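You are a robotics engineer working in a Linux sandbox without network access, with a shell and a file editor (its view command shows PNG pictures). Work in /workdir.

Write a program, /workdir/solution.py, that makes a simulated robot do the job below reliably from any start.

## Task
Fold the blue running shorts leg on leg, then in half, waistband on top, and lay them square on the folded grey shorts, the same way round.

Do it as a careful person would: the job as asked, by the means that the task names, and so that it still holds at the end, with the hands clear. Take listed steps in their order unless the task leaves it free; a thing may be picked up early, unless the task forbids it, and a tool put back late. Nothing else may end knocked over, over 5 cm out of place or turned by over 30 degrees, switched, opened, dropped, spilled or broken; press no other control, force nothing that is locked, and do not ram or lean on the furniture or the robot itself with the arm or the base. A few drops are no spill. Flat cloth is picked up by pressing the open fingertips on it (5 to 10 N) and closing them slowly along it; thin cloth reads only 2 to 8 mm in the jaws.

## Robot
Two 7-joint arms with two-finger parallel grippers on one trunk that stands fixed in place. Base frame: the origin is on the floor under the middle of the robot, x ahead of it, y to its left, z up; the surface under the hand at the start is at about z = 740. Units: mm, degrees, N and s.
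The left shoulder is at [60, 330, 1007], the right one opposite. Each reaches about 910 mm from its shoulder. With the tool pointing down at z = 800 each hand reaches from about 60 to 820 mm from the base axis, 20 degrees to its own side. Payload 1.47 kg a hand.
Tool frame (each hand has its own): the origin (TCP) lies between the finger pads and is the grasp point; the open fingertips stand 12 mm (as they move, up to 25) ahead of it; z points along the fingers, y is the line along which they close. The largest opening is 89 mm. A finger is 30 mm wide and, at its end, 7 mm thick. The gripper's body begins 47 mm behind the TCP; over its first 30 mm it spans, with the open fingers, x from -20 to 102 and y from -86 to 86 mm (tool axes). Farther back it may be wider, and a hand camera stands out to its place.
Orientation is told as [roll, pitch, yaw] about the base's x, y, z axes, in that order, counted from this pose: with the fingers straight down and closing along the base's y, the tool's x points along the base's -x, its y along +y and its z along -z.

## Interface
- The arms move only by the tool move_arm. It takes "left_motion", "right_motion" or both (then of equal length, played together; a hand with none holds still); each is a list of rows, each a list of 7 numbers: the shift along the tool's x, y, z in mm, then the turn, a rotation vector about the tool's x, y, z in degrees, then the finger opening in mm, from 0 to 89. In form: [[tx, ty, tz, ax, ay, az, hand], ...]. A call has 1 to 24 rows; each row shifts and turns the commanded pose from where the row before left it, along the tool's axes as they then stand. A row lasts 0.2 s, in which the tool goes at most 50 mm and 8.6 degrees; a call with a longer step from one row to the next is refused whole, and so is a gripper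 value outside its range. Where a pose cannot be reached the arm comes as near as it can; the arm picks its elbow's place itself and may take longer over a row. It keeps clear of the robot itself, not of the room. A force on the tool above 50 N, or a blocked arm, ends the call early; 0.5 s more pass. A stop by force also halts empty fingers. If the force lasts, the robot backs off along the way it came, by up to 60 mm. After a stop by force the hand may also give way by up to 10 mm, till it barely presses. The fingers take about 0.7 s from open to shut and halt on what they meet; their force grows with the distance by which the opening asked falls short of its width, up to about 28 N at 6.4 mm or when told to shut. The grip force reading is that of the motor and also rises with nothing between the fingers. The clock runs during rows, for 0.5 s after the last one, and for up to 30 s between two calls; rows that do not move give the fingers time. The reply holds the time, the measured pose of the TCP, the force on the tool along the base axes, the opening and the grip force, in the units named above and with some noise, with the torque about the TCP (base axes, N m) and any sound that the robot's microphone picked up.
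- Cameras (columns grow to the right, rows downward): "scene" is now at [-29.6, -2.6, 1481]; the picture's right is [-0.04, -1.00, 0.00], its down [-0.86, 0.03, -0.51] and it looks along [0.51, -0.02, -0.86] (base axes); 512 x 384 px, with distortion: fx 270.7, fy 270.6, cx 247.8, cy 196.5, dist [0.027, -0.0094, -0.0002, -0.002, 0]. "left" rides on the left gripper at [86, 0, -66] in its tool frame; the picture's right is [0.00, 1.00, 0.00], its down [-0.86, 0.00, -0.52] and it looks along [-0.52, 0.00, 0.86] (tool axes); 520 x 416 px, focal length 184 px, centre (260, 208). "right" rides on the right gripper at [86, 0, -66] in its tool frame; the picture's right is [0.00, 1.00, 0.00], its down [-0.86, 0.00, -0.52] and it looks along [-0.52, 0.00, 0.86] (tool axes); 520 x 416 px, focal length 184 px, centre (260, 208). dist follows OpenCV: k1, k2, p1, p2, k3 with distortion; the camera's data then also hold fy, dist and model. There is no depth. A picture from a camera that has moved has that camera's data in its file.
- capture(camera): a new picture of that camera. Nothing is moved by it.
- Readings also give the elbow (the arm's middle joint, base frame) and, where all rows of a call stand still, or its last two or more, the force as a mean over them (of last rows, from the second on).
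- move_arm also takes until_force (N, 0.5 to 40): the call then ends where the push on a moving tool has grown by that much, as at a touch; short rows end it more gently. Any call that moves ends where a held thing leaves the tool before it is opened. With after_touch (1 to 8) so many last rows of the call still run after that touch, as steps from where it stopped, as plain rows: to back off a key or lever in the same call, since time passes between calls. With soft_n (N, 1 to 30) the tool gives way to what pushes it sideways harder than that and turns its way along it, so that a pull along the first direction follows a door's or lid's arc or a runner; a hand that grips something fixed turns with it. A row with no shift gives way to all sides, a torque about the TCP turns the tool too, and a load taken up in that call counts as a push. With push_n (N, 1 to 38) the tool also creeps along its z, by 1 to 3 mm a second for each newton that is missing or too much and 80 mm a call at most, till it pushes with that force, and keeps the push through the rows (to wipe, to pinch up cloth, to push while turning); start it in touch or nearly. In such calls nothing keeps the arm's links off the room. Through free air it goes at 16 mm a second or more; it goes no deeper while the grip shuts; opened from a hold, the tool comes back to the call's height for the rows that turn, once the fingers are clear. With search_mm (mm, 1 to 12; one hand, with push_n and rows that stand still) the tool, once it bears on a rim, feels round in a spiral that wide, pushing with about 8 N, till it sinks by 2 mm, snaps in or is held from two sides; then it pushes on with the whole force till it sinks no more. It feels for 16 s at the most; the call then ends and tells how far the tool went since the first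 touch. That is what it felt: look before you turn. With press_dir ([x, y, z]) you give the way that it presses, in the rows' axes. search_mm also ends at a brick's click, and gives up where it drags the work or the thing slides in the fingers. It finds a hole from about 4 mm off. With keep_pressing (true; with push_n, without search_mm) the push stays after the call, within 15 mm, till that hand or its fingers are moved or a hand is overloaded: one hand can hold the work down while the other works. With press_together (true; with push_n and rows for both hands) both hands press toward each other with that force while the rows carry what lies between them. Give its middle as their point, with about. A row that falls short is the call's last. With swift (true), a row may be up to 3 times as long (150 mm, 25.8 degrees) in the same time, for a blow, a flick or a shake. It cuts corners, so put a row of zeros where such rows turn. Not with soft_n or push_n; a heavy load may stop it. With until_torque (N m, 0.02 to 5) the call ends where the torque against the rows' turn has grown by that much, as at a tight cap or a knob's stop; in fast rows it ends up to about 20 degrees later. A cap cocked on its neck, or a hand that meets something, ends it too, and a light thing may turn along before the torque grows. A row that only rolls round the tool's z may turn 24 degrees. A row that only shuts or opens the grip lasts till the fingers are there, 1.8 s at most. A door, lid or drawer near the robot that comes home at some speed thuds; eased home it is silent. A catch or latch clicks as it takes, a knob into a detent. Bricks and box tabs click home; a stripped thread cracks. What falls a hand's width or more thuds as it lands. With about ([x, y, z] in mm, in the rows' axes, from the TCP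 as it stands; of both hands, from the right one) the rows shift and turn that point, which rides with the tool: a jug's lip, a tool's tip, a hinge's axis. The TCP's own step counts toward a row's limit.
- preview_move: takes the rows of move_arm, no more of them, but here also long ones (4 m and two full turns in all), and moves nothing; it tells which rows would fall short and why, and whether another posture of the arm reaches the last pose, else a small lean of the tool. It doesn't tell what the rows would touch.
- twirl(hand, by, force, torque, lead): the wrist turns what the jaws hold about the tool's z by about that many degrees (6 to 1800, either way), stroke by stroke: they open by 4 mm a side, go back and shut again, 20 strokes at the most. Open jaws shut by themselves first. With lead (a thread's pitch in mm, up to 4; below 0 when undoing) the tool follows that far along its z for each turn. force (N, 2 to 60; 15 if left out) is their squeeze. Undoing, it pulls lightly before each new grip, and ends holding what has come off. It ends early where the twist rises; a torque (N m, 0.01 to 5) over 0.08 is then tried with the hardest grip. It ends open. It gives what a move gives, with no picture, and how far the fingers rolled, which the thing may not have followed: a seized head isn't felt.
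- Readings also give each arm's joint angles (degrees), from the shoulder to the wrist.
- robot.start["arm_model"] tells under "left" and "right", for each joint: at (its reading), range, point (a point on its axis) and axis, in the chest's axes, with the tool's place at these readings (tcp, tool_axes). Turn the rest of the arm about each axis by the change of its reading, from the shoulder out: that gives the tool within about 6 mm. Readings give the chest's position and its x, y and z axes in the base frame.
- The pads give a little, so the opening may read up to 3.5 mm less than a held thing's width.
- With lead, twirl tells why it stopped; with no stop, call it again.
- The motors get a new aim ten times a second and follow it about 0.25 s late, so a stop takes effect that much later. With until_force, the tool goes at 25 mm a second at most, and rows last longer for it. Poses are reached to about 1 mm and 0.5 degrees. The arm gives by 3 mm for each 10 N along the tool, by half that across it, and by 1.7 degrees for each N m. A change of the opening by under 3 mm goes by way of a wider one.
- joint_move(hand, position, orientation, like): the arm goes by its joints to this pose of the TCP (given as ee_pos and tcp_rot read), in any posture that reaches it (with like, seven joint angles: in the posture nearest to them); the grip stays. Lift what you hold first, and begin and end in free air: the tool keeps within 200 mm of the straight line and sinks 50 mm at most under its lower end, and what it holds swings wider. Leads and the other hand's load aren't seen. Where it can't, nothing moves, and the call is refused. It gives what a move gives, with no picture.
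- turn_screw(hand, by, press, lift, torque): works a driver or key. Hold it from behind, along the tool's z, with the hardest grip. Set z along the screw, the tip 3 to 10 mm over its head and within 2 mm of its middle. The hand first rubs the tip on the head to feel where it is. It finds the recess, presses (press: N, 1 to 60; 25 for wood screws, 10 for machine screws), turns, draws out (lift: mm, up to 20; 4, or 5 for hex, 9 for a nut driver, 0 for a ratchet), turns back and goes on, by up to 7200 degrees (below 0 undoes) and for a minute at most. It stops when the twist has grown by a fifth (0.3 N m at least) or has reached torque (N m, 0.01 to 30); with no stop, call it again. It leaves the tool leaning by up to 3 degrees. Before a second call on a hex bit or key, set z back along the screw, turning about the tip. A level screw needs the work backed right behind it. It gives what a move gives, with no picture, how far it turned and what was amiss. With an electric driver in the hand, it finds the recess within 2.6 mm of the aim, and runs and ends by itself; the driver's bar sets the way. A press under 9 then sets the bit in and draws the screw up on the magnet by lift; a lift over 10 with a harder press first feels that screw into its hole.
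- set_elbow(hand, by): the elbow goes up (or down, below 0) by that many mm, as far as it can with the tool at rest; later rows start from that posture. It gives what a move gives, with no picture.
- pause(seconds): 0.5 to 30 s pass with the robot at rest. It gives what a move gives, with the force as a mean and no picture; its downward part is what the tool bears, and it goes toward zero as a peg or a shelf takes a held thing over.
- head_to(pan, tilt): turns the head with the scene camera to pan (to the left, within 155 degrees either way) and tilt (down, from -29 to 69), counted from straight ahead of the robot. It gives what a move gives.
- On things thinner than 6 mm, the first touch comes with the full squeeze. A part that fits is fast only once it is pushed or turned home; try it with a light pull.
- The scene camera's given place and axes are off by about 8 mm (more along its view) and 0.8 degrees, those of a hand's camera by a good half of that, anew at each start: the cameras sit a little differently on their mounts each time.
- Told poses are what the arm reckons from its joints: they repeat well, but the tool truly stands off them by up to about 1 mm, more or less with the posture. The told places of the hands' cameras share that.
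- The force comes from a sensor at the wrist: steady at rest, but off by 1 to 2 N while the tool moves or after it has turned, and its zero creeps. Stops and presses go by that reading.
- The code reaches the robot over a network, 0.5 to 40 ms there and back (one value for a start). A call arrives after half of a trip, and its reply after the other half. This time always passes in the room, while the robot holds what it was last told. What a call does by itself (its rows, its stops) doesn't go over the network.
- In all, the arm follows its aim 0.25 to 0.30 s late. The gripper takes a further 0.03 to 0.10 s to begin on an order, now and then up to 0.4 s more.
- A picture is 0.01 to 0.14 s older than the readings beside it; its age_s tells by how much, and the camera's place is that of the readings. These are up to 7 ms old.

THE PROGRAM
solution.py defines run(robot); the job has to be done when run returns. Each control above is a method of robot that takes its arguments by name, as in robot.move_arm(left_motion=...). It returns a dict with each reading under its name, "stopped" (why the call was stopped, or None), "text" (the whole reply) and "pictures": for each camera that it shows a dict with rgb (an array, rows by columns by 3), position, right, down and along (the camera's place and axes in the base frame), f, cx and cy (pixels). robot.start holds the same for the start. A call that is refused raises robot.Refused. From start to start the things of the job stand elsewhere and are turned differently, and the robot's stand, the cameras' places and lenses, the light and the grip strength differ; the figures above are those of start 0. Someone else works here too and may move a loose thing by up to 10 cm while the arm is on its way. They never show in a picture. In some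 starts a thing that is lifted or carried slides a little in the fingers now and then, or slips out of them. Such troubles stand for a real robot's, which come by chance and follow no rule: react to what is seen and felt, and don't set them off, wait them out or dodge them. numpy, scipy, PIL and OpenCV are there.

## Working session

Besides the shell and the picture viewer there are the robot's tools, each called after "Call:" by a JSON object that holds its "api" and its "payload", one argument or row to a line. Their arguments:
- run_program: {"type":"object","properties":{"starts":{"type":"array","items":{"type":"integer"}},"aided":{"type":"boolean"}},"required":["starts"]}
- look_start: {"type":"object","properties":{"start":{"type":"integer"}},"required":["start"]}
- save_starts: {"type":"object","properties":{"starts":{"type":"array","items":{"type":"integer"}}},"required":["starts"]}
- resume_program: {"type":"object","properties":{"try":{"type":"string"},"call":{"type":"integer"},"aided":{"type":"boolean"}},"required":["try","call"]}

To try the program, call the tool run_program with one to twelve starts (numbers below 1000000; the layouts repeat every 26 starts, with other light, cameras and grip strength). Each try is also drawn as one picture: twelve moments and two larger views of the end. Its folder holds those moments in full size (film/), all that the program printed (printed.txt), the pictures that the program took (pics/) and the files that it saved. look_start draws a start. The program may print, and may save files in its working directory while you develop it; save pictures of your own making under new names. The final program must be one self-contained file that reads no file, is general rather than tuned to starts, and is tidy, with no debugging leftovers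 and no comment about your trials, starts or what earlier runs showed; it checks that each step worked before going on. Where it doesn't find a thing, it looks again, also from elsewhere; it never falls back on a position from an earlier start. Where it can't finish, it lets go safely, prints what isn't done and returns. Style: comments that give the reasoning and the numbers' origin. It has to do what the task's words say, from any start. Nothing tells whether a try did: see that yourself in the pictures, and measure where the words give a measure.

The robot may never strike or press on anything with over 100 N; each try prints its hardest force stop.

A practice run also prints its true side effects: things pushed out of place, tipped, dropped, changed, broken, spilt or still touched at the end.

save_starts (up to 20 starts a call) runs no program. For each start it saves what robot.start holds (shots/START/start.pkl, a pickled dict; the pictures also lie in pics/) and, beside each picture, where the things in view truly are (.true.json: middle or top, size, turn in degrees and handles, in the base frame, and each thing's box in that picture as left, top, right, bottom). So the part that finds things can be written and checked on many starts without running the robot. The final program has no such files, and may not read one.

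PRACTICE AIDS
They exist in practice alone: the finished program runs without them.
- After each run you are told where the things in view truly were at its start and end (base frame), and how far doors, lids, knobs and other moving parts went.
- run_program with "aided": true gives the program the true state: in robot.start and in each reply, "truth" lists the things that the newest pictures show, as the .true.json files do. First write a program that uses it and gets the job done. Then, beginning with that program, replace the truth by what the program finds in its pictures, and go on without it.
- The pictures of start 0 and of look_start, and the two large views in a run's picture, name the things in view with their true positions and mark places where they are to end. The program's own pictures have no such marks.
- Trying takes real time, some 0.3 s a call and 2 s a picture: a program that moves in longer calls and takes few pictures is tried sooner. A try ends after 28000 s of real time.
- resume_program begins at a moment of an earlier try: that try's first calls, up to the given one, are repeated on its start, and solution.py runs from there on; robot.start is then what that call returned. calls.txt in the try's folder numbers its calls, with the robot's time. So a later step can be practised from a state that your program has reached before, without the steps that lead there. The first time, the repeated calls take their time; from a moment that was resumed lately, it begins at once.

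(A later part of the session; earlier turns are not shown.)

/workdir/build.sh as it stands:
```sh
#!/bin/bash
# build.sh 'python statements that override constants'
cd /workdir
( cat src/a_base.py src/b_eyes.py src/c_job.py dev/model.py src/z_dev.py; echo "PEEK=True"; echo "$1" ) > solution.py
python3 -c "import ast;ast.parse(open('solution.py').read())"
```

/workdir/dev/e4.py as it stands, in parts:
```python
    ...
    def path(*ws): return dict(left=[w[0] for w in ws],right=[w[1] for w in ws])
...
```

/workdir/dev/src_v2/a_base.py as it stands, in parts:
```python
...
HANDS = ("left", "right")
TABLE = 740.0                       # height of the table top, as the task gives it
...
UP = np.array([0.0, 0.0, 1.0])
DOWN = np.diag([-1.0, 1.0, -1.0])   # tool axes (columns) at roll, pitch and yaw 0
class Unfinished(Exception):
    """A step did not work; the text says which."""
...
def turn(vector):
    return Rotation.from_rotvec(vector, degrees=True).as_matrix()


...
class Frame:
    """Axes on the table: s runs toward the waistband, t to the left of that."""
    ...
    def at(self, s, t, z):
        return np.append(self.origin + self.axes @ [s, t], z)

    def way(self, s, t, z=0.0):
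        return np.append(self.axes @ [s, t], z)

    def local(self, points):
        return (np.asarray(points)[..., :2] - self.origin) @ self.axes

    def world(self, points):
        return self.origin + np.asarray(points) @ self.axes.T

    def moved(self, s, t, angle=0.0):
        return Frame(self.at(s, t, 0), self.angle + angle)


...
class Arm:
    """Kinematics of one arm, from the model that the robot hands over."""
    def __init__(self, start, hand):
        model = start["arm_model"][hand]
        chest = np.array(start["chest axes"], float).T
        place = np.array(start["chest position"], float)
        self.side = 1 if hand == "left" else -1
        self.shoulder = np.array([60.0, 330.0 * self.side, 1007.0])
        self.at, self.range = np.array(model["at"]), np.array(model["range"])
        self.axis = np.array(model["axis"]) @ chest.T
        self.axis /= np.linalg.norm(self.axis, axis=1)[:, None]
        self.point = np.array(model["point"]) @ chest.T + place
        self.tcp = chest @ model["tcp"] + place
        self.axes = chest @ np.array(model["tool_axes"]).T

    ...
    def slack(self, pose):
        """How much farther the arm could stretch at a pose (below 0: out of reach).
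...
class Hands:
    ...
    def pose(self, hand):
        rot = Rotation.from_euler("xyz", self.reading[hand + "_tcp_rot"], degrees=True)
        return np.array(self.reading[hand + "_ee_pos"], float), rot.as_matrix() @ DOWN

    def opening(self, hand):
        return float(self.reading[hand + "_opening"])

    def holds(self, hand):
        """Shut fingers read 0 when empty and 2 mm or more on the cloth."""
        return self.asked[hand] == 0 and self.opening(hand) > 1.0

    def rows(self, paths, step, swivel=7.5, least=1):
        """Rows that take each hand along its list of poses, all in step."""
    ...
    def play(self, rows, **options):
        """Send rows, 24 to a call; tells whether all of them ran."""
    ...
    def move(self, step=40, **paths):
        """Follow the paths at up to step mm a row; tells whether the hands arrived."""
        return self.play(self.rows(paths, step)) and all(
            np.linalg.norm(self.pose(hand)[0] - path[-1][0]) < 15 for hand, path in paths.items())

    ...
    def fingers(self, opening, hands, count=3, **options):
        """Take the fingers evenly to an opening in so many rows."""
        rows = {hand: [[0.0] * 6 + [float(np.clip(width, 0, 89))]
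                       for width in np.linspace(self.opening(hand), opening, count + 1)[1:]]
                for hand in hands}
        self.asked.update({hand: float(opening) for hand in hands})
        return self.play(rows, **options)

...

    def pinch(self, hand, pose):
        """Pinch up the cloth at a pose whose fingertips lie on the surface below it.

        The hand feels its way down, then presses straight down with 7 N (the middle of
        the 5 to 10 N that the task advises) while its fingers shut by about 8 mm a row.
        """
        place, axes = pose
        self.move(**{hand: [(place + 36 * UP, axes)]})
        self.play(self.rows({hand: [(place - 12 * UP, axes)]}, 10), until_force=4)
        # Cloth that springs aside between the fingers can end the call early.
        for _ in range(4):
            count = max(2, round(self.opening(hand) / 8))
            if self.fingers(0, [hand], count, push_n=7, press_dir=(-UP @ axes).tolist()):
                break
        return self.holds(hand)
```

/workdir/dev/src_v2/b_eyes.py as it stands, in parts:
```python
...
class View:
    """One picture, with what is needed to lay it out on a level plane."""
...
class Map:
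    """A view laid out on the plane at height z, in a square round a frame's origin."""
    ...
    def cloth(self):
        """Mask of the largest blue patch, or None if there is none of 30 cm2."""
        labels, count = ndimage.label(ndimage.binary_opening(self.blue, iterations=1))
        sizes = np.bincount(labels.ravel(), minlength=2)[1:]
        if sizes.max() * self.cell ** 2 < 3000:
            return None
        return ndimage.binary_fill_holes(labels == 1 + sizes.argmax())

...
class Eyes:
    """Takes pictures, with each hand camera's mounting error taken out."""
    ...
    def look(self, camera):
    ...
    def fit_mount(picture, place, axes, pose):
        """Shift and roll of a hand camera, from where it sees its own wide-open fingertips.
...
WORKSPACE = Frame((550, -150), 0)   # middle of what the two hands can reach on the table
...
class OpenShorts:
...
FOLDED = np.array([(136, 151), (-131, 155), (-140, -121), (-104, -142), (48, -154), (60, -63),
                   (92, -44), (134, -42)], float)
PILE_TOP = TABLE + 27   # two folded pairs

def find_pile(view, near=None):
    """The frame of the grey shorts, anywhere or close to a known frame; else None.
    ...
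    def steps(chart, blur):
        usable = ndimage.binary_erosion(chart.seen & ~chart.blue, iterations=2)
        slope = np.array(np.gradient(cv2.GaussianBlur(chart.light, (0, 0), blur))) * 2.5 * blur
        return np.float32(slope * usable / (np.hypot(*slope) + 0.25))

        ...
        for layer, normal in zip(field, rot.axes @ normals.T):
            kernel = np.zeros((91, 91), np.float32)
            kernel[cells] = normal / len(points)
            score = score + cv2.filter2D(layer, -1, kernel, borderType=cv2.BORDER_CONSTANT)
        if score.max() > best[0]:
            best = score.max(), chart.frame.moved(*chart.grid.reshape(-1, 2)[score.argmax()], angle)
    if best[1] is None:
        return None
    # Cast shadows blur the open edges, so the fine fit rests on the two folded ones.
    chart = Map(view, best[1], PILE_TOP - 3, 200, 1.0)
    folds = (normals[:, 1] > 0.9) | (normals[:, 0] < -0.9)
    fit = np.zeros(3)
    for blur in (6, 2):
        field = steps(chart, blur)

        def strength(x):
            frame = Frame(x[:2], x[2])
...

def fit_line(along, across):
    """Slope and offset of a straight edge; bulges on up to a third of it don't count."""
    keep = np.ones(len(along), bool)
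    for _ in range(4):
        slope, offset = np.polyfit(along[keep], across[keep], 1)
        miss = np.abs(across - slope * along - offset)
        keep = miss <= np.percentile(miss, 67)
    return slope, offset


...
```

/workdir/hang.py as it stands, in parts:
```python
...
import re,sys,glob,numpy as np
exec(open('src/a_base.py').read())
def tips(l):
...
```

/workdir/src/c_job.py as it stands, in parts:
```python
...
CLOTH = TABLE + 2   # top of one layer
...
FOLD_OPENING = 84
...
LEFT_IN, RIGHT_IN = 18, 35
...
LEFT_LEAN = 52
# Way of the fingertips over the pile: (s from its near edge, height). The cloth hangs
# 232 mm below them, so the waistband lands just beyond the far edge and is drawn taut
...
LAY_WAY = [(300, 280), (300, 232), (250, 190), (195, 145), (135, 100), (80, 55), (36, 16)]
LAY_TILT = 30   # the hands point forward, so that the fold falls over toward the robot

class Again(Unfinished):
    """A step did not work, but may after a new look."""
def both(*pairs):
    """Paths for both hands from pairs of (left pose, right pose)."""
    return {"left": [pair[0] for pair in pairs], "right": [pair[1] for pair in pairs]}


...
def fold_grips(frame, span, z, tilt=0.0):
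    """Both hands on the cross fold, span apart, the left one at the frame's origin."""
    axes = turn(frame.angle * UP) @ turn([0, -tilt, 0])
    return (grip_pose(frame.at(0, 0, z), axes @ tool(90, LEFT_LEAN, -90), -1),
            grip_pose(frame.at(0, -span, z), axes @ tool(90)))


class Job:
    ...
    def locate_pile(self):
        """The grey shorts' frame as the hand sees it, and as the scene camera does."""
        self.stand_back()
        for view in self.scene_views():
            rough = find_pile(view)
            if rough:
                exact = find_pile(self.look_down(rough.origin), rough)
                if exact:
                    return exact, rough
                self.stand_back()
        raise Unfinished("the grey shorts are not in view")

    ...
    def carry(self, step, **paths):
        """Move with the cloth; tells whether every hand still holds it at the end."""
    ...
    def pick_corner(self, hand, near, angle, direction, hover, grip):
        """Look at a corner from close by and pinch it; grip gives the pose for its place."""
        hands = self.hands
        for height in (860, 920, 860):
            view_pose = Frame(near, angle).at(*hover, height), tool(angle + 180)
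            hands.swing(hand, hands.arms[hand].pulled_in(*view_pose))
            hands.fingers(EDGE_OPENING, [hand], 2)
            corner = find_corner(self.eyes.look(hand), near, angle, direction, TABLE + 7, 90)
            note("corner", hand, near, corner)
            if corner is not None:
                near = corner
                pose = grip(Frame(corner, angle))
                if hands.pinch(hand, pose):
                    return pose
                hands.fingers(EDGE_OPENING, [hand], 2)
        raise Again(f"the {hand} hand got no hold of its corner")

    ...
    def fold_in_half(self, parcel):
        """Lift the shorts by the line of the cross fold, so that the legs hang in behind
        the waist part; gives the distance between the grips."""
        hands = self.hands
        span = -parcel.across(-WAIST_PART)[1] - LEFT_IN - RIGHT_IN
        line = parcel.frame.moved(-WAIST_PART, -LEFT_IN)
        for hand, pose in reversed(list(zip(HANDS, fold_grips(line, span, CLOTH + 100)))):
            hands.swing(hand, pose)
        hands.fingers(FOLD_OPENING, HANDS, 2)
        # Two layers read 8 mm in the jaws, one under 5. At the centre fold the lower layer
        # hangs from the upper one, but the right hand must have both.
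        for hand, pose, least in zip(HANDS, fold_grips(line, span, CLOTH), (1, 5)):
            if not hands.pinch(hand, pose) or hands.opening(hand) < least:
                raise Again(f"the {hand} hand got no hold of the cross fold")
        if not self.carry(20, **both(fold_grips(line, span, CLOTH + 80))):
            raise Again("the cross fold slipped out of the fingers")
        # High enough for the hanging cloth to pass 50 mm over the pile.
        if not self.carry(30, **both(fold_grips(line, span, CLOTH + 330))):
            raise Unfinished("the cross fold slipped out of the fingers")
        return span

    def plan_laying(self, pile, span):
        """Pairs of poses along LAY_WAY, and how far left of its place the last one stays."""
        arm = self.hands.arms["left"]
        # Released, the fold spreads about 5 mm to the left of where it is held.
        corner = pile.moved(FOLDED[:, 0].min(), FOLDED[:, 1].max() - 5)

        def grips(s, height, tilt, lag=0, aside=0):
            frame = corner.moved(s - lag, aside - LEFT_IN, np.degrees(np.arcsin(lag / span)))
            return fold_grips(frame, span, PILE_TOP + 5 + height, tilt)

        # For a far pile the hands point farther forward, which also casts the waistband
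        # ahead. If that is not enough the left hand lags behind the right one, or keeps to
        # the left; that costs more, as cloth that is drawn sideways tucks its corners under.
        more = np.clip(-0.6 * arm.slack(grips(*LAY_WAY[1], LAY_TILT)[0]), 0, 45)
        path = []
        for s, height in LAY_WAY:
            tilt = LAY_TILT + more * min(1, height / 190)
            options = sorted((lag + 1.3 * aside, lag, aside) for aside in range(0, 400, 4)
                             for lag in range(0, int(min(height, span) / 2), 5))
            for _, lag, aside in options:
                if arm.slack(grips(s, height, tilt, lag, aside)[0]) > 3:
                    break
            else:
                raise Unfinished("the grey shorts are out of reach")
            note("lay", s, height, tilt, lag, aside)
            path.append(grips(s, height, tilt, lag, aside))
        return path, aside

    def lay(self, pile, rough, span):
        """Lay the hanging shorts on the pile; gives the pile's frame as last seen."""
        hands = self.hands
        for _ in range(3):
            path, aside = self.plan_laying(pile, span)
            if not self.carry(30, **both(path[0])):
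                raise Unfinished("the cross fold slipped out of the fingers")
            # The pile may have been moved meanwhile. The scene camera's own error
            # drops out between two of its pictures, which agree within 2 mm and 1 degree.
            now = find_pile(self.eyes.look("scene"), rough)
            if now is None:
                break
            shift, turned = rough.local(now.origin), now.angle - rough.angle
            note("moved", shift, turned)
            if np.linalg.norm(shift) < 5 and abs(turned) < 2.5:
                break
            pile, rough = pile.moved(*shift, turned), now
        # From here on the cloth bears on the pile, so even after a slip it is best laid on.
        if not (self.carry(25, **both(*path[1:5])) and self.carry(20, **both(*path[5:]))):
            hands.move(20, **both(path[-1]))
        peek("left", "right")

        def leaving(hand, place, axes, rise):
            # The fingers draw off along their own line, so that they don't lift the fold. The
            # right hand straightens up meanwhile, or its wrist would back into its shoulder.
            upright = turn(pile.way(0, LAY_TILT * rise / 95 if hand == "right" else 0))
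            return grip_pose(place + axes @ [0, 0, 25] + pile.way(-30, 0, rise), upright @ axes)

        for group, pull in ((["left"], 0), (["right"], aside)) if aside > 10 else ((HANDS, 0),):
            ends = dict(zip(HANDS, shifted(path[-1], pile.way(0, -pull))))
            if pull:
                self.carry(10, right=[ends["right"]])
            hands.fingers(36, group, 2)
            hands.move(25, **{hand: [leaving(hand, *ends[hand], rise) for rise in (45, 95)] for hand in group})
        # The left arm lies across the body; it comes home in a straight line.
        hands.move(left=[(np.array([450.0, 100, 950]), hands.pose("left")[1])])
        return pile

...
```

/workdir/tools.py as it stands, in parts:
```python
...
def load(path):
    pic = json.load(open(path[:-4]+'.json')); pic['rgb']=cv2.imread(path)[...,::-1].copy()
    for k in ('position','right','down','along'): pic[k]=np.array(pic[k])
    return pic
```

```bash
cd /workdir && bash show.sh 028; grep -o " l \[.*q\[[^]]*\] r" runs/028*/log.txt | head -5
```

```text
plan (285, 15, 45, 1); 285.0 280 15 28; 285.0 232 15 28; 237.84 190 15 22.56; 185.97 145 18.55 16.72; 129.38 100 22.11 10.89; 77.5 55 25.66 5.06; 36.0 16 28.74 0;

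runs/028_start262
    l(239,49,253) r(331,-125,357) | hemU(348,-228,210) hemL(407,-204,199) wL(350,-153,95) wU(390,-138,123) neck(312,5,43) top 392
    l(212,24,177) r(291,-166,261) | hemU(318,-258,107) hemL(362,-238,96) wL(309,-172,-2) wU(356,-160,28) neck(307,4,-28) top 294
    l(126,-12,97) r(166,-225,141) | hemU(193,-294,1) hemL(232,-288,-12) wL(303,-172,-30) wU(317,-176,-24) neck(314,10,-21) top 169
    l(35,-26,16) r(36,-249,16) | hemU(192,-297,1) hemL(217,-294,6) wL(286,-166,3) wU(273,-183,13) neck(267,5,22) top 47
    l(35,-26,16) r(36,-249,15) | hemU(192,-297,1) hemL(217,-294,5) wL(286,-166,2) wU(274,-181,11) neck(267,6,22) top 40
   END hemU(192,-297,1) hemL(217,-294,5) wL(286,-166,2) wU(274,-181,11) neck(267,6,22) top 38
 l [685, -318, 1043] [-56, 74, 58] F[-0.8, 0.4, -1.0] o10.9 q[43, 71, 13, 28, 74, 16, -102] r
 l [656, -338, 969] [-44, 70, 65] F[-0.1, 0.3, -0.6] o10.9 q[43, 72, 15, 33, 74, 18, -107] r
 l [565, -358, 892] [-42, 56, 56] F[-0.1, 0.3, -0.5] o10.9 q[43, 64, 20, 56, 76, 14, -126] r
 l [472, -355, 812] [-42, 44, 46] F[0.8, 0.1, 0.1] o10.9 q[43, 61, 26, 70, 79, 7, -146] r
 l [472, -355, 812] [-42, 44, 46] F[-0.1, 0.9, -0.1] o35.8 q[43, 61, 26, 70, 79, 7, -146] r
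```

View /workdir/pics/m.png

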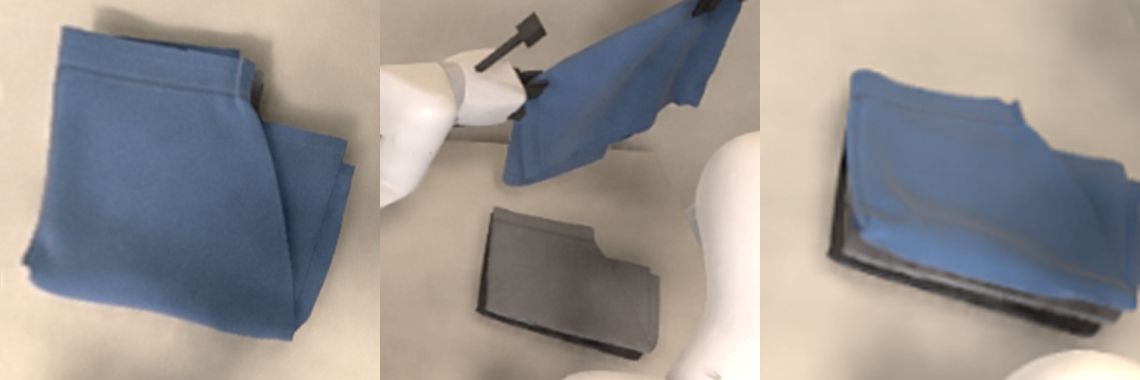

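```bash
cd /workdir && cat > dev/piles.py <<'E'
# evaluate find_pile on the pictures of earlier runs
import sys,glob,re,os,ast,numpy as np
sys.path.insert(0,'/workdir')
from tools import load
exec(open('src/a_base.py').read()+open('src/b_eyes.py').read())
LOG=[]
def note(*a): LOG.append(a)
def view(f,cam):
    p=load(f); place=np.array(p['position'],float); axes=np.array([p[n] for n in('right','down','along')],float)
    v=View(p,place,axes,0,None).blueness
    return View(p,place,axes,np.median(v[v>.22])-.28 if (v>.22).sum()>2000 else .2,None if cam=='scene' else 88.9)
def one(d):
    L=open(d+'/log.txt').read().split('\n'); out=d[5:].replace('start','')
    g=[l.strip() for l in L if l.strip().startswith('G ')]
    if not g: return out
    g=g[-1]; G=Frame(ast.literal_eval(g[2:g.index(']')+1]),float(g.split()[-1]))
    caps=[(l.split()[2],i) for i,l in enumerate(L) if re.match(r'\d+ capture',l)]
    fs=[f for f in sorted(glob.glob(d+'/pics/*.png')) if '/000' not in f]
    assert len(fs)==len(caps),(d,len(fs),len(caps))
    rough=None; lay=[i for i,l in enumerate(L) if l.startswith('## lay')]+[1e9]
    for f,(cam,i) in zip(fs,caps):
        if not any(l.startswith('## pilefit') for l in L[i+1:i+4] if True) or re.match(r'\d+ ',L[i+1]): continue
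        LOG.clear(); late=i>lay[0]
        r=find_pile(view(f,cam),rough if cam!='scene' or late else None)
        q=' '.join('%.2f'%x for x in LOG[-1][1:]) if LOG else ''
        if r is None: out+=f' | {cam[0]} NONE {q}'; continue
        ref=rough if late else G
        e=ref.local(r.origin); out+=f" | {'L' if late else cam[0]} {e[0]:.0f},{e[1]:.0f},{r.angle-ref.angle:.1f} ({q})"
        if cam=='scene' and not late: rough=r
    return out
from multiprocessing import Pool
ds=[d for r in sys.argv[1:] for d in sorted(glob.glob(f'runs/{r}*'))]
with Pool(4) as P: print('\n'.join(P.map(one,ds)))
E
python3 - <<'E'
p='/workdir/src/b_eyes.py'; s=open(p).read()
a=s.index("    # Cast shadows blur the open edges"); b=s.index("def fit_line")
s=s[:a]+'''    # Cast shadows blur the open edges, so the fine fit rests mainly on the two folded ones.
    chart = Map(view, best[1], PILE_TOP - 3, 200, 1.0)
    folds = normals[:, 1] > 0.9, normals[:, 0] < -0.9
    weights = np.where(folds[0] | folds[1], 1.0, 0.25)
    fit = np.zeros(3)
    for blur in (6, 2):
        field = steps(chart, blur)

        def strength(x):
            frame = Frame(x[:2], x[2])
            return sum(ndimage.map_coordinates(layer, (frame.world(points) + 200).T, order=1) * normal
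                       for layer, normal in zip(field, frame.axes @ normals.T))

        fit = optimize.minimize(
            lambda x: -np.average(strength(x), weights=weights), fit, method="Nelder-Mead",
            options={"initial_simplex": fit + np.vstack([np.zeros(3), np.diag([3, 3, 1])]), "xatol": 0.02}).x
    note("pilefit", best[0], *[np.median(strength(fit)[fold]) for fold in folds], np.median(strength(fit)[weights < 1]), np.hypot(*fit[:2]))
    return best[1].moved(*fit)


'''+s[b:]
open(p,'w').write(s)
E
nproc; python3 dev/piles.py 023 024 | cut -c1-250
```

```text
2
023_105 | s 8,28,-0.5 (0.47 0.68 0.64 0.02 2.91) | r -6,0,-0.7 (0.50 0.55 0.40 0.24 4.33) | L -0,-0,-0.1 (0.48 0.68 0.62 0.07 4.84)
023_138 | s -0,19,-0.9 (0.46 0.69 0.66 0.02 3.37) | r 5,-10,5.1 (0.35 0.11 0.04 0.38 3.96) | L -1,-0,-0.3 (0.49 0.73 0.67 0.04 0.86)
023_149 | s -7,34,1.0 (0.57 0.68 0.61 0.36 2.65) | r -6,3,0.3 (0.49 0.61 0.56 -0.05 15.07) | L 0,0,-0.0 (0.56 0.67 0.63 0.34 0.18)
023_151 | s -14,26,-0.4 (0.54 0.74 0.66 0.35 1.59) | r 0,3,-1.5 (0.42 0.48 0.47 0.35 2.54) | L -1,0,-0.6 (0.56 0.73 0.67 0.32 1.34)
023_156 | s -6,13,-0.7 (0.50 0.72 0.65 0.02 4.78) | r -8,10,0.4 (0.44 0.60 0.41 -0.10 17.55) | L -0,-0,-0.3 (0.48 0.72 0.68 0.04 0.60)
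023_163 | s 2,13,-0.9 (0.49 0.70 0.67 0.03 4.85) | r -12,-7,0.3 (0.45 0.51 0.38 0.03 15.07) | L -0,-2,-0.6 (0.45 0.61 0.67 0.03 3.45)
023_171 | s -16,25,-0.5 (0.54 0.70 0.66 0.23 0.99) | r 5,-2,-0.5 (0.54 0.59 0.52 0.38 4.17) | L -0,-0,-0.3 (0.57 0.69 0.67 0.26 0.10)
023_180 | s -9,19,-1.4 (0.48 0.69 0.64 0.03 1.42) | r 5,-3,-0.1 (0.55 0.56 0.48 0.37 6.37) | L -0,0,-0.1 (0.51 0.69 0.64 0.05 0.53)
024_262 | s -19,4,-0.2 (0.52 0.70 0.64 0.17 1.95) | r 5,-8,-0.9 (0.53 0.55 0.51 0.33 6.22) | L -0,-1,-0.4 (0.46 0.63 0.64 0.07 0.98)
024_263 | s 9,18,-1.4 (0.53 0.67 0.62 0.18 1.84) | r -9,-7,-0.3 (0.38 0.58 0.33 -0.03 12.40) | L -0,-0,0.2 (0.54 0.66 0.61 0.18 0.40)
024_264 | s -17,12,-2.0 (0.45 0.73 0.71 -0.01 2.63) | r 1,5,-0.6 (0.53 0.57 0.52 0.46 3.73) | L -0,-0,-0.0 (0.44 0.73 0.71 -0.02 0.03)
024_265 | s -0,7,-0.5 (0.45 0.73 0.70 -0.00 2.94) | r 3,1,-1.3 (0.53 0.47 0.60 0.20 4.78) | L 37,-0,-1.2 (0.46 0.73 0.20 0.04 17.14) | L 28,-0,-0.8 (0.44 0.74 0.18 0.09 7.15) | L 51,-1,-2.3 (0.39 0.67 0.24 0.04 1.23)
024_266 | s -17,-3,-0.7 (0.43 0.68 0.65 -0.02 1.25) | r -1,-1,-1.0 (0.48 0.52 0.49 0.07 8.99) | L -0,-0,-0.1 (0.48 0.69 0.64 0.04 0.07)
024_268 | s -4,13,-0.8 (0.50 0.71 0.67 0.12 3.54) | r 7,3,2.3 (0.38 0.25 0.15 0.36 6.26) | s -4,12,-0.7 (0.51 0.68 0.66 0.13 0.86) | r 7,3,2.6 (0.38 0.24 0.08 0.37 6.81) | s -5,10,-1.1 (0.49 0.68 0.63 0.11 2.82) | r 8,2,2.5 (0.38 0.19 0.10 0.38 7.41)
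024_269 | s -35,-6,-1.4 (0.44 0.71 0.67 -0.02 2.42) | r -5,1,-1.1 (0.50 0.54 0.54 0.07 3.64) | L -0,0,-0.1 (0.47 0.71 0.66 -0.00 0.13)
024_270 | s -1,-2,0.2 (0.44 0.74 0.15 0.02 8.79) | r -3,2,0.6 (0.44 0.54 0.39 -0.05 17.32) | L -2,0,-0.6 (0.44 0.73 0.69 0.02 3.14)
024_271 | s -17,25,-1.6 (0.57 0.70 0.64 0.44 1.93) | r -7,-6,-1.1 (0.45 0.54 0.56 -0.05 5.18) | L -0,-0,-0.0 (0.58 0.69 0.63 0.44 0.03)
024_272 | s -3,2,-0.6 (0.43 0.71 0.64 0.01 6.61) | r -0,-4,0.4 (0.55 0.60 0.52 0.36 2.78) | L -0,-0,-0.2 (0.46 0.71 0.63 0.04 4.80)
024_273 | s -27,28,-1.1 (0.55 0.71 0.65 0.28 2.99) | r 4,5,-0.9 (0.51 0.57 0.42 0.40 4.47) | L -0,0,0.1 (0.57 0.72 0.65 0.30 0.31)
024_274 | s -17,16,-0.7 (0.57 0.71 0.67 0.34 1.73) | r -2,5,-0.9 (0.49 0.50 0.38 0.32 6.38) | L 0,-0,-0.1 (0.59 0.71 0.66 0.36 0.15)
```

```bash
cd /workdir && cat > dev/pv.py <<'E'
import sys,glob,re,os,ast,numpy as np
sys.path.insert(0,'/workdir')
exec(open('dev/piles.py').read().split('def one')[0])
ims=[]
for spec in sys.argv[1:]:
    r,cam,k=spec.split(':'); d=glob.glob(f'runs/{r}*')[0]
    L=open(d+'/log.txt').read().split('\n'); g=[l.strip() for l in L if l.strip().startswith('G ')][-1]; G=Frame(ast.literal_eval(g[2:g.index(']')+1]),float(g.split()[-1]))
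    caps=[(l.split()[2],i) for i,l in enumerate(L) if re.match(r'\d+ capture',l)]
    fs=[f for f in sorted(glob.glob(d+'/pics/*.png')) if '/000' not in f]
    f=[f for f,(c,i) in zip(fs,caps) if c==cam and L[i+1].lstrip().startswith(('## pilefit','T ')) and any(l.startswith('## pilefit') for l in L[i+1:i+3])][int(k)]
    v=view(f,cam); ch=Map(v,G,PILE_TOP-3,220,1.0); im=np.exp(ch.light); im=np.clip(im/np.percentile(im,95)*255,0,255).astype('u1'); im=cv2.cvtColor(im,8)
    fr=find_pile(v,G)
    if fr: cv2.polylines(im,[np.int32(G.local(fr.world(FOLDED))[:,::-1]+220)],True,(0,0,255),1)
    im=im[::-1,::-1].copy(); cv2.putText(im,spec,(4,16),0,0.55,(0,255,255),2); ims.append(im)
while len(ims)%3: ims.append(ims[0]*0)
cv2.imwrite('pics/m.png',np.vstack([np.hstack(ims[i:i+3]) for i in range(0,len(ims),3)]))
E
python3 dev/pv.py 024_start268:right:0 023_start138:right:0 023_start163:right:0 024_start265:scene:0 024_start265:scene:1 024_start270:scene:0
```

```text
(no output)
```

View /workdir/pics/m.png

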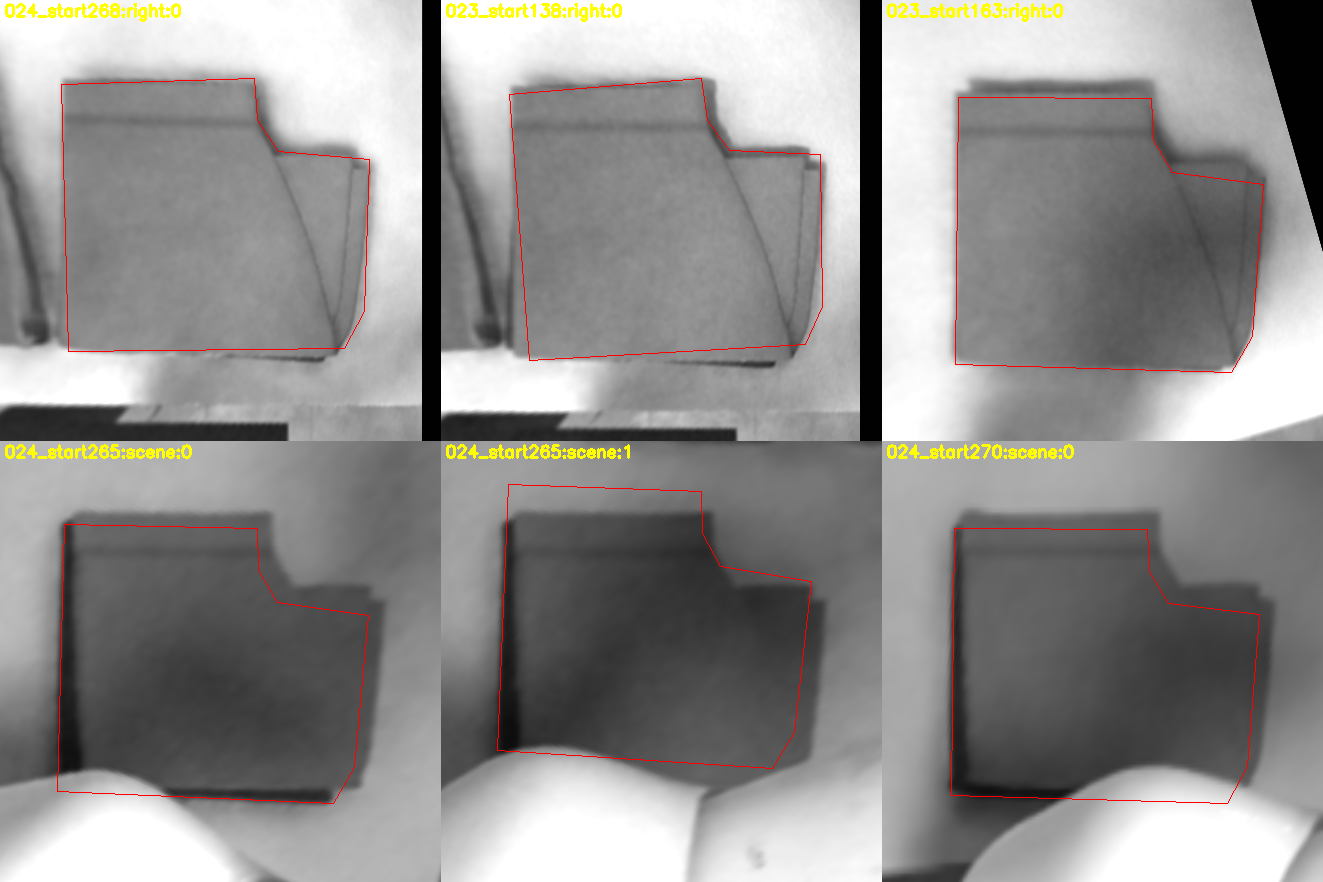

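```bash
cd /workdir && cat > dev/common.py <<'E'
import sys,glob,re,os,ast,pickle,numpy as np
sys.path.insert(0,'/workdir')
from tools import load
exec(open('src/a_base.py').read()+open('src/b_eyes.py').read())
LOG=[]
def note(*a): LOG.append(a)
S=pickle.load(open('shots/8/start.pkl','rb')); _p=S['pictures']['right']
_R=Rotation.from_euler('xyz',S['right_tcp_rot'],degrees=True).as_matrix()@DOWN
_A=np.array([_p[n] for n in('right','down','along')]); CAM=_A@_R; OFF=(np.array(_p['position'])-S['right_ee_pos'])@_R
def axes_of(p): return np.array([p[n] for n in('right','down','along')],float)
def mount(f):
    p=load(f); A=axes_of(p); R=A.T@CAM
    return Eyes.fit_mount(p,np.array(p['position'],float),A,(p['position']-R@OFF,R))
def view(f,cam,m=None):
    p=load(f); place=np.array(p['position'],float); axes=axes_of(p)
    if cam!='scene' and m is not None: place,axes=place+m[0]@axes,turn(m[1]*UP)@axes
    v=View(p,place,axes,0,None).blueness
    return View(p,place,axes,np.median(v[v>.22])-.28 if (v>.22).sum()>2000 else .2,None if cam=='scene' else 88.9)
def pile_pics(d):
    L=open(d+'/log.txt').read().split('\n')
    g=[l.strip() for l in L if l.strip().startswith('G ')]
    if not g: return None
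    caps=[(l.split()[2],i) for i,l in enumerate(L) if re.match(r'\d+ capture',l)]
    fs=[f for f in sorted(glob.glob(d+'/pics/*.png')) if '/000' not in f]
    lay=[i for i,l in enumerate(L) if l.startswith('## lay')]+[1e9]; out=[]
    for f,(cam,i) in zip(fs,caps):
        j=i+1
        while L[j].startswith('    '): j+=1
        if L[j].startswith(('## pilefit','## moved')):
            g=[l.strip() for l in L[:j] if l.strip().startswith('G ')] or g
            out.append((f,'late' if i>lay[0] else cam,Frame(ast.literal_eval(g[-1][2:g[-1].index(']')+1]),float(g[-1].split()[-1]))))
    return mount([f for f,(c,i) in zip(fs,caps) if c=='right'][0]),out
E
cat > dev/avg.py <<'E'
exec(open('dev/common.py').read())
acc=[];D={}
for d in sorted(glob.glob('runs/02[34]*')):
    m,P=pile_pics(d); D[d]=(m,[(f,c,(*G.origin,G.angle)) for f,c,G in P])
    f,c,G=[x for x in P if x[1]=='right'][0]
    l=Map(view(f,c,m),G,PILE_TOP+3,200,0.5).light; acc.append(l-cv2.GaussianBlur(l,(0,0),16))
pickle.dump(D,open('dev/pilepics.pkl','wb'))
a=np.median(acc,0); im=cv2.cvtColor(np.clip(128+a*900,0,255).astype('u1'),8)[::-1,::-1].copy()
for v in range(-150,151,50):
    cv2.putText(im,str(v),(0,400-2*v+4),0,0.4,(0,255,255),1); cv2.putText(im,str(v),(400-2*v-10,12),0,0.4,(0,255,255),1)
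    for w in range(-150,151,50): cv2.drawMarker(im,(400-2*v,400-2*w),(0,255,255),0,5,1)
cv2.polylines(im,[np.int32(400-2*FOLDED[:,::-1])],True,(0,0,255),1)
cv2.imwrite('pics/m.png',im)
t=np.arange(-200,200.1,.5); b=cv2.GaussianBlur(a,(0,0),2)
for tt in (130,90,50,10,-30): k=np.argmin(abs(t-tt)); r=(t>75)&(t<120); print('band',tt,t[r][b[r,k].argmin()],b[r,k].min().round(3))
for ss in range(70,-130,-20): k=np.argmin(abs(t-ss)); c=-52-(70-ss)*.38; r=abs(t-c)<14; print('side',ss,t[r][b[k,r].argmin()],b[k,r].min().round(3))
E
python3 dev/avg.py
```

```text
band 130 93.5 -0.08
band 90 93.0 -0.068
band 50 93.0 -0.06
band 10 93.5 -0.07
band -30 92.5 -0.023
side 70 -54.0 -0.232
side 50 -60.5 -0.05
side 30 -69.0 -0.075
side 10 -77.5 -0.098
side -10 -85.5 -0.091
side -30 -93.0 -0.089
side -50 -99.5 -0.081
side -70 -104.5 -0.074
side -90 -110.0 -0.091
side -110 -117.0 -0.154
```

View /workdir/pics/m.png

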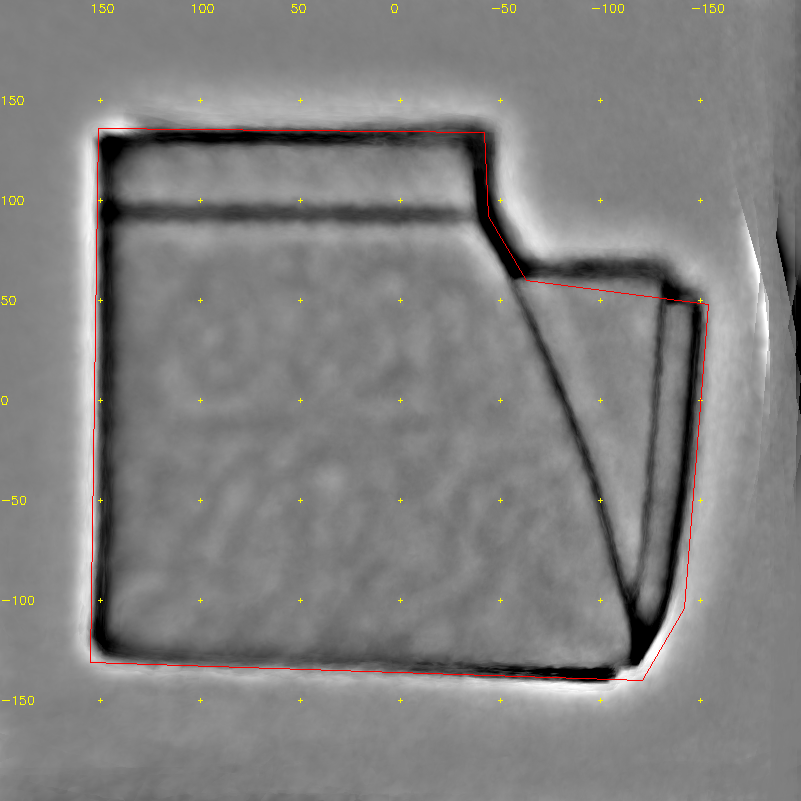

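```bash
cd /workdir && python3 - <<'E'
p='/workdir/src/b_eyes.py'; s=open(p).read()
a=s.index("PILE_TOP = TABLE + 27"); b=s.index("def fit_line")
s=s[:a]+'''# The dark lines on top of them: the waistband's seam and the side edge of the waist part.
SEAMS = np.array([[(94, 145), (94, -35)], [(50, -61), (-20, -90)], [(-20, -90), (-100, -114)]], float)
PILE_TOP = TABLE + 27   # two folded pairs
PATTERN = 180           # half the side of a square that holds the pile


def steps(view, frame, reach, cell):
    """Steps from dark to light at the height of the pile's top, as (s, t) vectors.

    Their length levels off at 1, so that faint edges count nearly as much as strong
    ones (the cloth on the table gives about 0.5); soft shadows hardly count.
    """
    chart = Map(view, frame, PILE_TOP - 2, reach, cell)
    slope = 3 * np.dstack(np.gradient(cv2.GaussianBlur(chart.light, (0, 0), 1.2)))
    usable = ndimage.binary_erosion(chart.seen & ~chart.blue, iterations=2)
    return np.float32(slope * (usable / (np.linalg.norm(slope, axis=2) + 0.25))[..., None])


def draw_steps(edges, cell):
    """A pattern of steps from edges (from, to) that have the light side on their right."""
    pattern = np.zeros((int(2 * PATTERN / cell) + 1,) * 2 + (2,), np.float32)
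    for a, b in edges:
        points = np.linspace(a, b, int(np.linalg.norm(b - a)))
        np.add.at(pattern, tuple(np.int32(np.round((points + PATTERN) / cell)).T),
                  np.array([b[1] - a[1], a[0] - b[0]]) / np.linalg.norm(b - a))
    return pattern / np.linalg.norm(pattern, axis=2).sum()


def match(view, frame, pattern, shift, angles):
    """The score and the frame of a pattern's best fit, within a shift and turns from a frame."""
    cell, fits = 2 * PATTERN / (len(pattern) - 1), []
    for angle in angles:
        turned = frame.moved(0, 0, angle)
        scores = cv2.matchTemplate(steps(view, turned, PATTERN + shift, cell), pattern, cv2.TM_CCORR)
        place = np.array(np.unravel_index(scores.argmax(), scores.shape)) * cell - shift
        fits.append((scores.max(), turned.moved(*place)))
    return max(fits, key=lambda fit: fit[0])


def find_pile(view, near=None):
    """The frame of the grey shorts, by their outline; None if they are not in view.

    Given a frame near them, the view is one from above and the result is exact. Cast
    shadows widen the open edges, so that fit rests on the two folds and the seams.
    """
    outline = list(zip(FOLDED, np.roll(FOLDED, -1, 0)))
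    search = (near, draw_steps(outline, 5), 150, range(-40, 41, 4)) if near else (
        WORKSPACE, draw_steps(outline, 5), 620, range(-180, 180, 4))
    score, frame = match(view, *search)
    note("pilefit", score)
    if score < 0.25:
        return None
    if near:
        banks = []   # of a dark line: a step to either side, 3 mm from its middle
        for a, b in SEAMS:
            aside = 3 * np.array([b[1] - a[1], a[0] - b[0]]) / np.linalg.norm(b - a)
            banks += [(a + aside, b + aside), (b - aside, a - aside)]
        score, frame = match(view, frame, draw_steps(outline[:2] + banks, 1.5), 30, np.arange(-8, 8.1, 0.5))
        note("fine", score)
    return frame


def follow_pile(before, frame, view):
    """Where a later picture of the same camera shows what lay in a frame before."""
    pattern = steps(before, frame, PATTERN, 3)
    # Only the pile and 20 mm round it count, as all else stands still or is the robot.
    inside = cv2.fillPoly(np.zeros(pattern.shape[:2], np.uint8), [np.int32((FOLDED[:, ::-1] + PATTERN) / 3)], 1)
    pattern *= ndimage.binary_dilation(inside, iterations=7)[..., None]
    pattern /= np.sum(pattern ** 2)
    stayed = match(view, frame, pattern, 3, [0])[0]
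    score, moved = match(view, frame, pattern, 135, range(-30, 31, 1))
    note("follow", stayed, score, frame.local(moved.origin), moved.angle - frame.angle)
    return moved if score > max(0.4, 1.5 * stayed) else frame


'''+s[b:]
open(p,'w').write(s)
E
cat > dev/piles.py <<'E'
exec(open('dev/common.py').read())
import time
np.set_printoptions(precision=1,suppress=True)
D={}
for r in sys.argv[1:]:
  for d in sorted(glob.glob(f'runs/{r}*')):
    x=pile_pics(d)
    if not x: continue
    m,P=x; out=d[5:].replace('start',''); t0=time.time(); rough=None
    for f,cam,G in P:
        LOG.clear()
        if cam=='late':
            v=view(f,'scene'); r=follow_pile(v0,rough,v); out+=' | L '+' '.join(str(np.round(x,2)) for x in LOG[-1][1:])+(' MOVED' if r is not rough else ''); continue
        v=view(f,cam,m); r=find_pile(v,rough if cam!='scene' else None); q=' '.join('%.2f'%x[1] for x in LOG)
        if r is None: out+=f' | {cam[0]} NONE {q}'; continue
        e=G.local(r.origin); out+=f" | {cam[0]} {e[0]:.0f},{e[1]:.0f},{r.angle-G.angle:.1f} ({q})"
        if cam=='scene': rough=r; v0=v
    print(out,'%.0fs'%(time.time()-t0),flush=True)
E
python3 dev/piles.py 023 024 | cut -c1-250
```

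```text
023_105 | s 4,28,0.0 (0.48) | r -4,2,-1.0 (0.51 0.31) | L 0.94 0.94 [0. 0.] 0.0 2s
023_138 | s 0,17,0.0 (0.47) | r 0,1,0.0 (0.38 0.26) | L 0.83 0.83 [0. 0.] 0.0 2s
023_149 | s -10,33,2.0 (0.57) | r 2,1,0.5 (0.57 0.38) | L 0.89 0.89 [0. 0.] 0.0 2s
023_151 | s -14,29,0.0 (0.55) | r -0,2,-0.5 (0.44 0.32) | L 0.83 0.83 [0. 0.] 0.0 2s
023_156 | s -5,16,0.0 (0.51) | r -4,3,-0.5 (0.51 0.32) | L 0.83 0.83 [0. 0.] 0.0 2s
023_163 | s 1,12,0.0 (0.51) | r -3,-3,0.0 (0.53 0.30) | L 0.77 0.77 [0. 0.] 0.0 2s
023_171 | s -15,27,2.0 (0.56) | r -2,-1,-0.5 (0.53 0.35) | L 0.92 0.92 [0. 0.] 0.0 2s
023_180 | s -8,20,0.0 (0.51) | r 1,1,0.0 (0.56 0.34) | L 0.92 0.92 [0. 0.] 0.0 2s
024_262 | s -19,4,0.0 (0.54) | r 2,-4,-0.5 (0.53 0.35) | L 0.82 0.82 [0. 0.] 0.0 2s
024_263 | s 10,16,-1.0 (0.54) | r 0,-6,0.5 (0.47 0.29) | L 0.98 0.98 [0. 0.] 0.0 2s
024_264 | s -29,11,1.0 (0.47) | r -4,-2,-1.0 (0.53 0.34) | L 0.95 0.95 [0. 0.] 0.0 2s
024_265 | s 5,9,-3.0 (0.45) | r 2,2,0.0 (0.57 0.32) | L 0.67 0.68 [24.   0.4] 1.0 | L 0.64 0.66 [30.   0.5] 1.0 | L 0.57 0.57 [3. 0.] 0.0 3s
024_266 | s -18,-4,1.0 (0.44) | r -0,-1,-1.0 (0.53 0.33) | L 0.92 0.92 [0. 0.] 0.0 2s
024_268 | s -8,13,0.0 (0.52) | r 1,4,-0.5 (0.40 0.27) | s -3,13,0.0 (0.52) | r 1,4,-0.5 (0.40 0.27) | s -3,8,0.0 (0.50) | r 1,4,-0.5 (0.40 0.27) | s -8,18,0.0 (0.42) | r 1,5,-0.5 (0.39 0.27) 6s
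024_269 | s -35,-7,0.0 (0.46) | r -1,1,0.0 (0.55 0.36) | L 0.94 0.94 [0. 0.] 0.0 2s
024_270 | s 7,-4,4.0 (0.45) | r 1,1,0.0 (0.51 0.32) | L 0.76 0.76 [0. 0.] 0.0 2s
024_271 | s -17,26,-1.0 (0.59) | r -0,-2,-1.0 (0.52 0.36) | L 1.0 1.0 [0. 0.] 0.0 2s
024_272 | s -10,3,-1.0 (0.44) | r -3,-3,0.5 (0.54 0.37) | L 0.92 0.92 [0. 0.] 0.0 2s
024_273 | s -30,31,-2.0 (0.57) | r -4,0,-0.5 (0.51 0.35) | L 0.97 0.97 [0. 0.] 0.0 2s
024_274 | s -16,20,-1.0 (0.58) | r -2,1,0.0 (0.51 0.31) | L 0.99 0.99 [0. 0.] 0.0 2s
```

```bash
cd /workdir && python3 - <<'E'
def edit(p,pairs):
    s=open(p).read()
    for a,b in pairs:
        if isinstance(a,tuple):
            i=s.index(a[0]); j=s.index(a[1],i); s=s[:i]+b+s[j:]
        else:
            assert s.count(a)==1,(a,s.count(a)); s=s.replace(a,b)
    open(p,'w').write(s)
edit('src/b_eyes.py',[('''        note("fine", score)
    return frame
''','''        note("fine", score)
    return frame if score > 0.15 else None
''')])
s=open('src/a_base.py').read(); i=s.index('    def pinch(self')
s=s[:i]+'''    def touch(self, hand, pose):
        """Feel down onto the cloth, at a pose whose fingertips lie on the surface below it."""
        place, axes = pose
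        self.move(**{hand: [(place + 36 * UP, axes)]})
        self.play(self.rows({hand: [(place - 12 * UP, axes)]}, 10), until_force=4)

    def press(self, hand, opening, count, **options):
        """Press straight down with 7 N, the middle of the 5 to 10 N that the task advises."""
        return self.fingers(opening, [hand], count, push_n=7, press_dir=(-UP @ self.pose(hand)[1]).tolist(), **options)

    def gather(self, hand):
        """Shut the pressing fingers by about 8 mm a row; gives the thickness between them."""
        # Cloth that springs aside between the fingers can end the call early.
        for _ in range(4):
            if self.press(hand, 0, max(2, round(self.opening(hand) / 8))):
                break
        return self.opening(hand)
'''
open('src/a_base.py','w').write(s)
edit('src/a_base.py',[('''        """Shut fingers read 0 when empty and 2 mm or more on the cloth."""
        return self.asked[hand] == 0 and self.opening(hand) > 1.0''','''        """Shut fingers read 0 when empty, give or take one step of the reading (0.3 mm)."""
        return self.asked[hand] == 0 and self.opening(hand) > 0.5''')])
edit('src/c_job.py',[
('''                if hands.pinch(hand, pose):
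                    return pose
''','''                hands.touch(hand, pose)
                # Thin cloth reads 2 mm or more; less means that only its very edge is caught.
                if hands.gather(hand) >= 2:
                    return pose
'''),
(('''        # Two layers read 8 mm in the jaws''','''        if not self.carry(20, **both(fold_grips(line, span, CLOTH + 80)))'''),
'''        left, right = fold_grips(line, span, CLOTH)
        if PIN:
            # The right hand holds the cloth down meanwhile, or the left one would turn it askew.
            hands.touch("right", right)
            hands.press("right", FOLD_OPENING, 3, keep_pressing=True)
        hands.touch("left", left)
        # Two layers read 8 mm in the jaws, one under 5. At the centre fold the lower layer
        # hangs from the upper one, but the right hand must have both.
        thick = hands.gather("left")
        if not PIN: hands.touch("right", right)
        if thick < 2 or hands.gather("right") < 5:
            raise Again("the fingers got no hold of the cross fold")
'''),
('''                    return exact, rough
''','''                    return exact, (view, rough)
'''),
('''"""The grey shorts' frame as the hand sees it, and as the scene camera does."""''','''"""The grey shorts' frame as the hand sees it, and the scene's view with their frame in it."""'''),
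(('''    def plan_laying(''','''        # From here on the cloth bears'''),
'''    def plan_laying(self, pile, span):
        """Pairs of poses along LAY_WAY.

        The left hand can't reach over the far edge of a far pile. Then the cloth is rolled out
        along a slanting line: it is stiff in its plane, so with the left hand lower, nearer and
        farther left than the right one the laid part still comes to lie square.
        """
        arm = self.hands.arms["left"]
        # Released, the fold spreads about 5 mm to the left of where it is held.
        corner = pile.moved(FOLDED[:, 0].min(), FOLDED[:, 1].max() - 5 - LEFT_IN)

        def grips(s, height, slant, aside=0):
            share = np.interp(height, (LAY_WAY[-1][1], HANG), (0, 1))
            # The slant is a turn about the foot of the hanging left edge, which the stiff
            # fold holds up to 45 mm ahead of the fingers. Less tilt keeps the left hand
            # pointing below its arm's line, where the wrist needn't flip.
            foot = corner.at(s + 45 * share, aside, PILE_TOP + 5 + max(0, height - HANG))
            rot = turn(slant * share * UP) @ turn(corner.way(-slant * share, 0))
            pair = fold_grips(corner.moved(s, aside), span, PILE_TOP + 5 + height, LAY_TILT - slant * share / 2)
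            return [(foot + rot @ (place - foot), rot @ axes) for place, axes in pair]

        def in_reach(pair):
            return arm.slack(pair[0]) > 3

        # Past 32 degrees nearly all the weight would hang from the right hand. What is
        # still missing then, the hands keep to the left.
        slant = next((a for a in range(32) if all(in_reach(grips(*point, a)) for point in LAY_WAY)), 32)
        path = [next(filter(in_reach, (grips(*point, slant, aside) for aside in range(0, 150, 3))), None)
                for point in LAY_WAY]
        note("lay", slant, [next((aside for aside in range(0, 150, 3) if in_reach(grips(*point, slant, aside))), None) for point in LAY_WAY])
        if None in path:
            raise Unfinished("the grey shorts are out of reach")
        return path

    def lay(self, pile, sighting, span):
        """Lay the hanging shorts on the pile; gives the pile's frame as last seen."""
        hands = self.hands
        before, seen = sighting
        for _ in range(3):
            path = self.plan_laying(pile, span)
            if not self.carry(30, **both(path[0])):
                raise Unfinished("the cross fold slipped out of the fingers")
            # The pile may have been moved meanwhile. The scene camera's own error
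            # drops out between two of its pictures.
            view = self.eyes.look("scene")
            now = follow_pile(before, seen, view)
            if now is seen:
                break
            pile = pile.moved(*seen.local(now.origin), now.angle - seen.angle)
            before, seen = view, now
'''),
(('''        for group, pull in''','''        # The left arm lies across'''),
'''        hands.fingers(36, HANDS, 2)
        hands.move(25, **{hand: [leaving(hand, *end, rise) for rise in (45, 95)] for hand, end in zip(HANDS, path[-1])})
'''),
(('''# Way of the fingertips over the pile''','''LAY_TILT = 30'''),
'''HANG = 232   # of the waistband below the fingertips
# Way of the fingertips over the pile: (s from its near edge, height). The waistband lands
# just beyond the far edge and is drawn taut by the slope of the way. The 36 mm of cloth
# in the jaws fall over to the near edge.
LAY_WAY = [(290, HANG + 48), (290, HANG), (242, 190), (190, 145), (132, 100), (79, 55), (36, 16)]
'''),
])
E
cat > dev/slants.py <<'E'
exec(open('dev/common.py').read()+open('src/c_job.py').read())
class H: arms={h:Arm(S,h) for h in HANDS}
j=Job.__new__(Job); j.hands=H
for k,(x,y,a) in {2:(557,-519,-12),19:(518,-612,6),24:(483,-581,-4),12:(554,-519,-3),7:(459,-537,-16),0:(441,-531,-16),6:(523,-526,-1),1:(497,-518,4),5:(425,-569,15),'2+':(565,-527,-13),'19+':(524,-620,5),'far':(627,-590,-12)}.items():
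    try: j.plan_laying(Frame((x,y),a),222)
    except Unfinished as e: print(e)
    print(k,LOG[-1])
E
python3 dev/slants.py
```

```text
2 ('lay', 29, [0, 0, 0, 0, 0, 0, 0])
19 ('lay', 22, [0, 0, 0, 0, 0, 0, 0])
24 ('lay', 20, [0, 0, 0, 0, 0, 0, 0])
12 ('lay', 19, [0, 0, 0, 0, 0, 0, 0])
7 ('lay', 21, [0, 0, 0, 0, 0, 0, 0])
0 ('lay', 18, [0, 0, 0, 0, 0, 0, 0])
6 ('lay', 14, [0, 0, 0, 0, 0, 0, 0])
1 ('lay', 5, [0, 0, 0, 0, 0, 0, 0])
5 ('lay', 0, [0, 0, 0, 0, 0, 0, 0])
2+ ('lay', 32, [3, 3, 0, 0, 0, 0, 0])
19+ ('lay', 32, [0, 0, 0, 0, 3, 3, 3])
the grey shorts are out of reach
far ('lay', 32, [None, None, None, 144, 99, 63, 33])
```

```bash
cd /workdir && sed -i 's/if all(in_reach(grips(\*point, a)) for point in LAY_WAY)), 32)/if all(in_reach(grips(*point, a)) for point in LAY_WAY[:4])), 32)/' src/c_job.py && python3 dev/slants.py | tr '\n' ' ' && ./build.sh 'PEEK=False; PIN=True'
```

```text
2 ('lay', 29, [0, 0, 0, 0, 0, 0, 0]) 19 ('lay', 22, [0, 0, 0, 0, 0, 0, 0]) 24 ('lay', 20, [0, 0, 0, 0, 0, 0, 0]) 12 ('lay', 19, [0, 0, 0, 0, 0, 0, 0]) 7 ('lay', 21, [0, 0, 0, 0, 0, 0, 0]) 0 ('lay', 18, [0, 0, 0, 0, 0, 0, 0]) 6 ('lay', 14, [0, 0, 0, 0, 0, 0, 0]) 1 ('lay', 5, [0, 0, 0, 0, 0, 0, 0]) 5 ('lay', 0, [0, 0, 0, 0, 0, 0, 0]) 2+ ('lay', 32, [3, 3, 0, 0, 0, 0, 0]) 19+ ('lay', 31, [0, 0, 0, 0, 3, 3, 3]) the grey shorts are out of reach far ('lay', 32, [None, None, None, 144, 99, 63, 33]) 
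```

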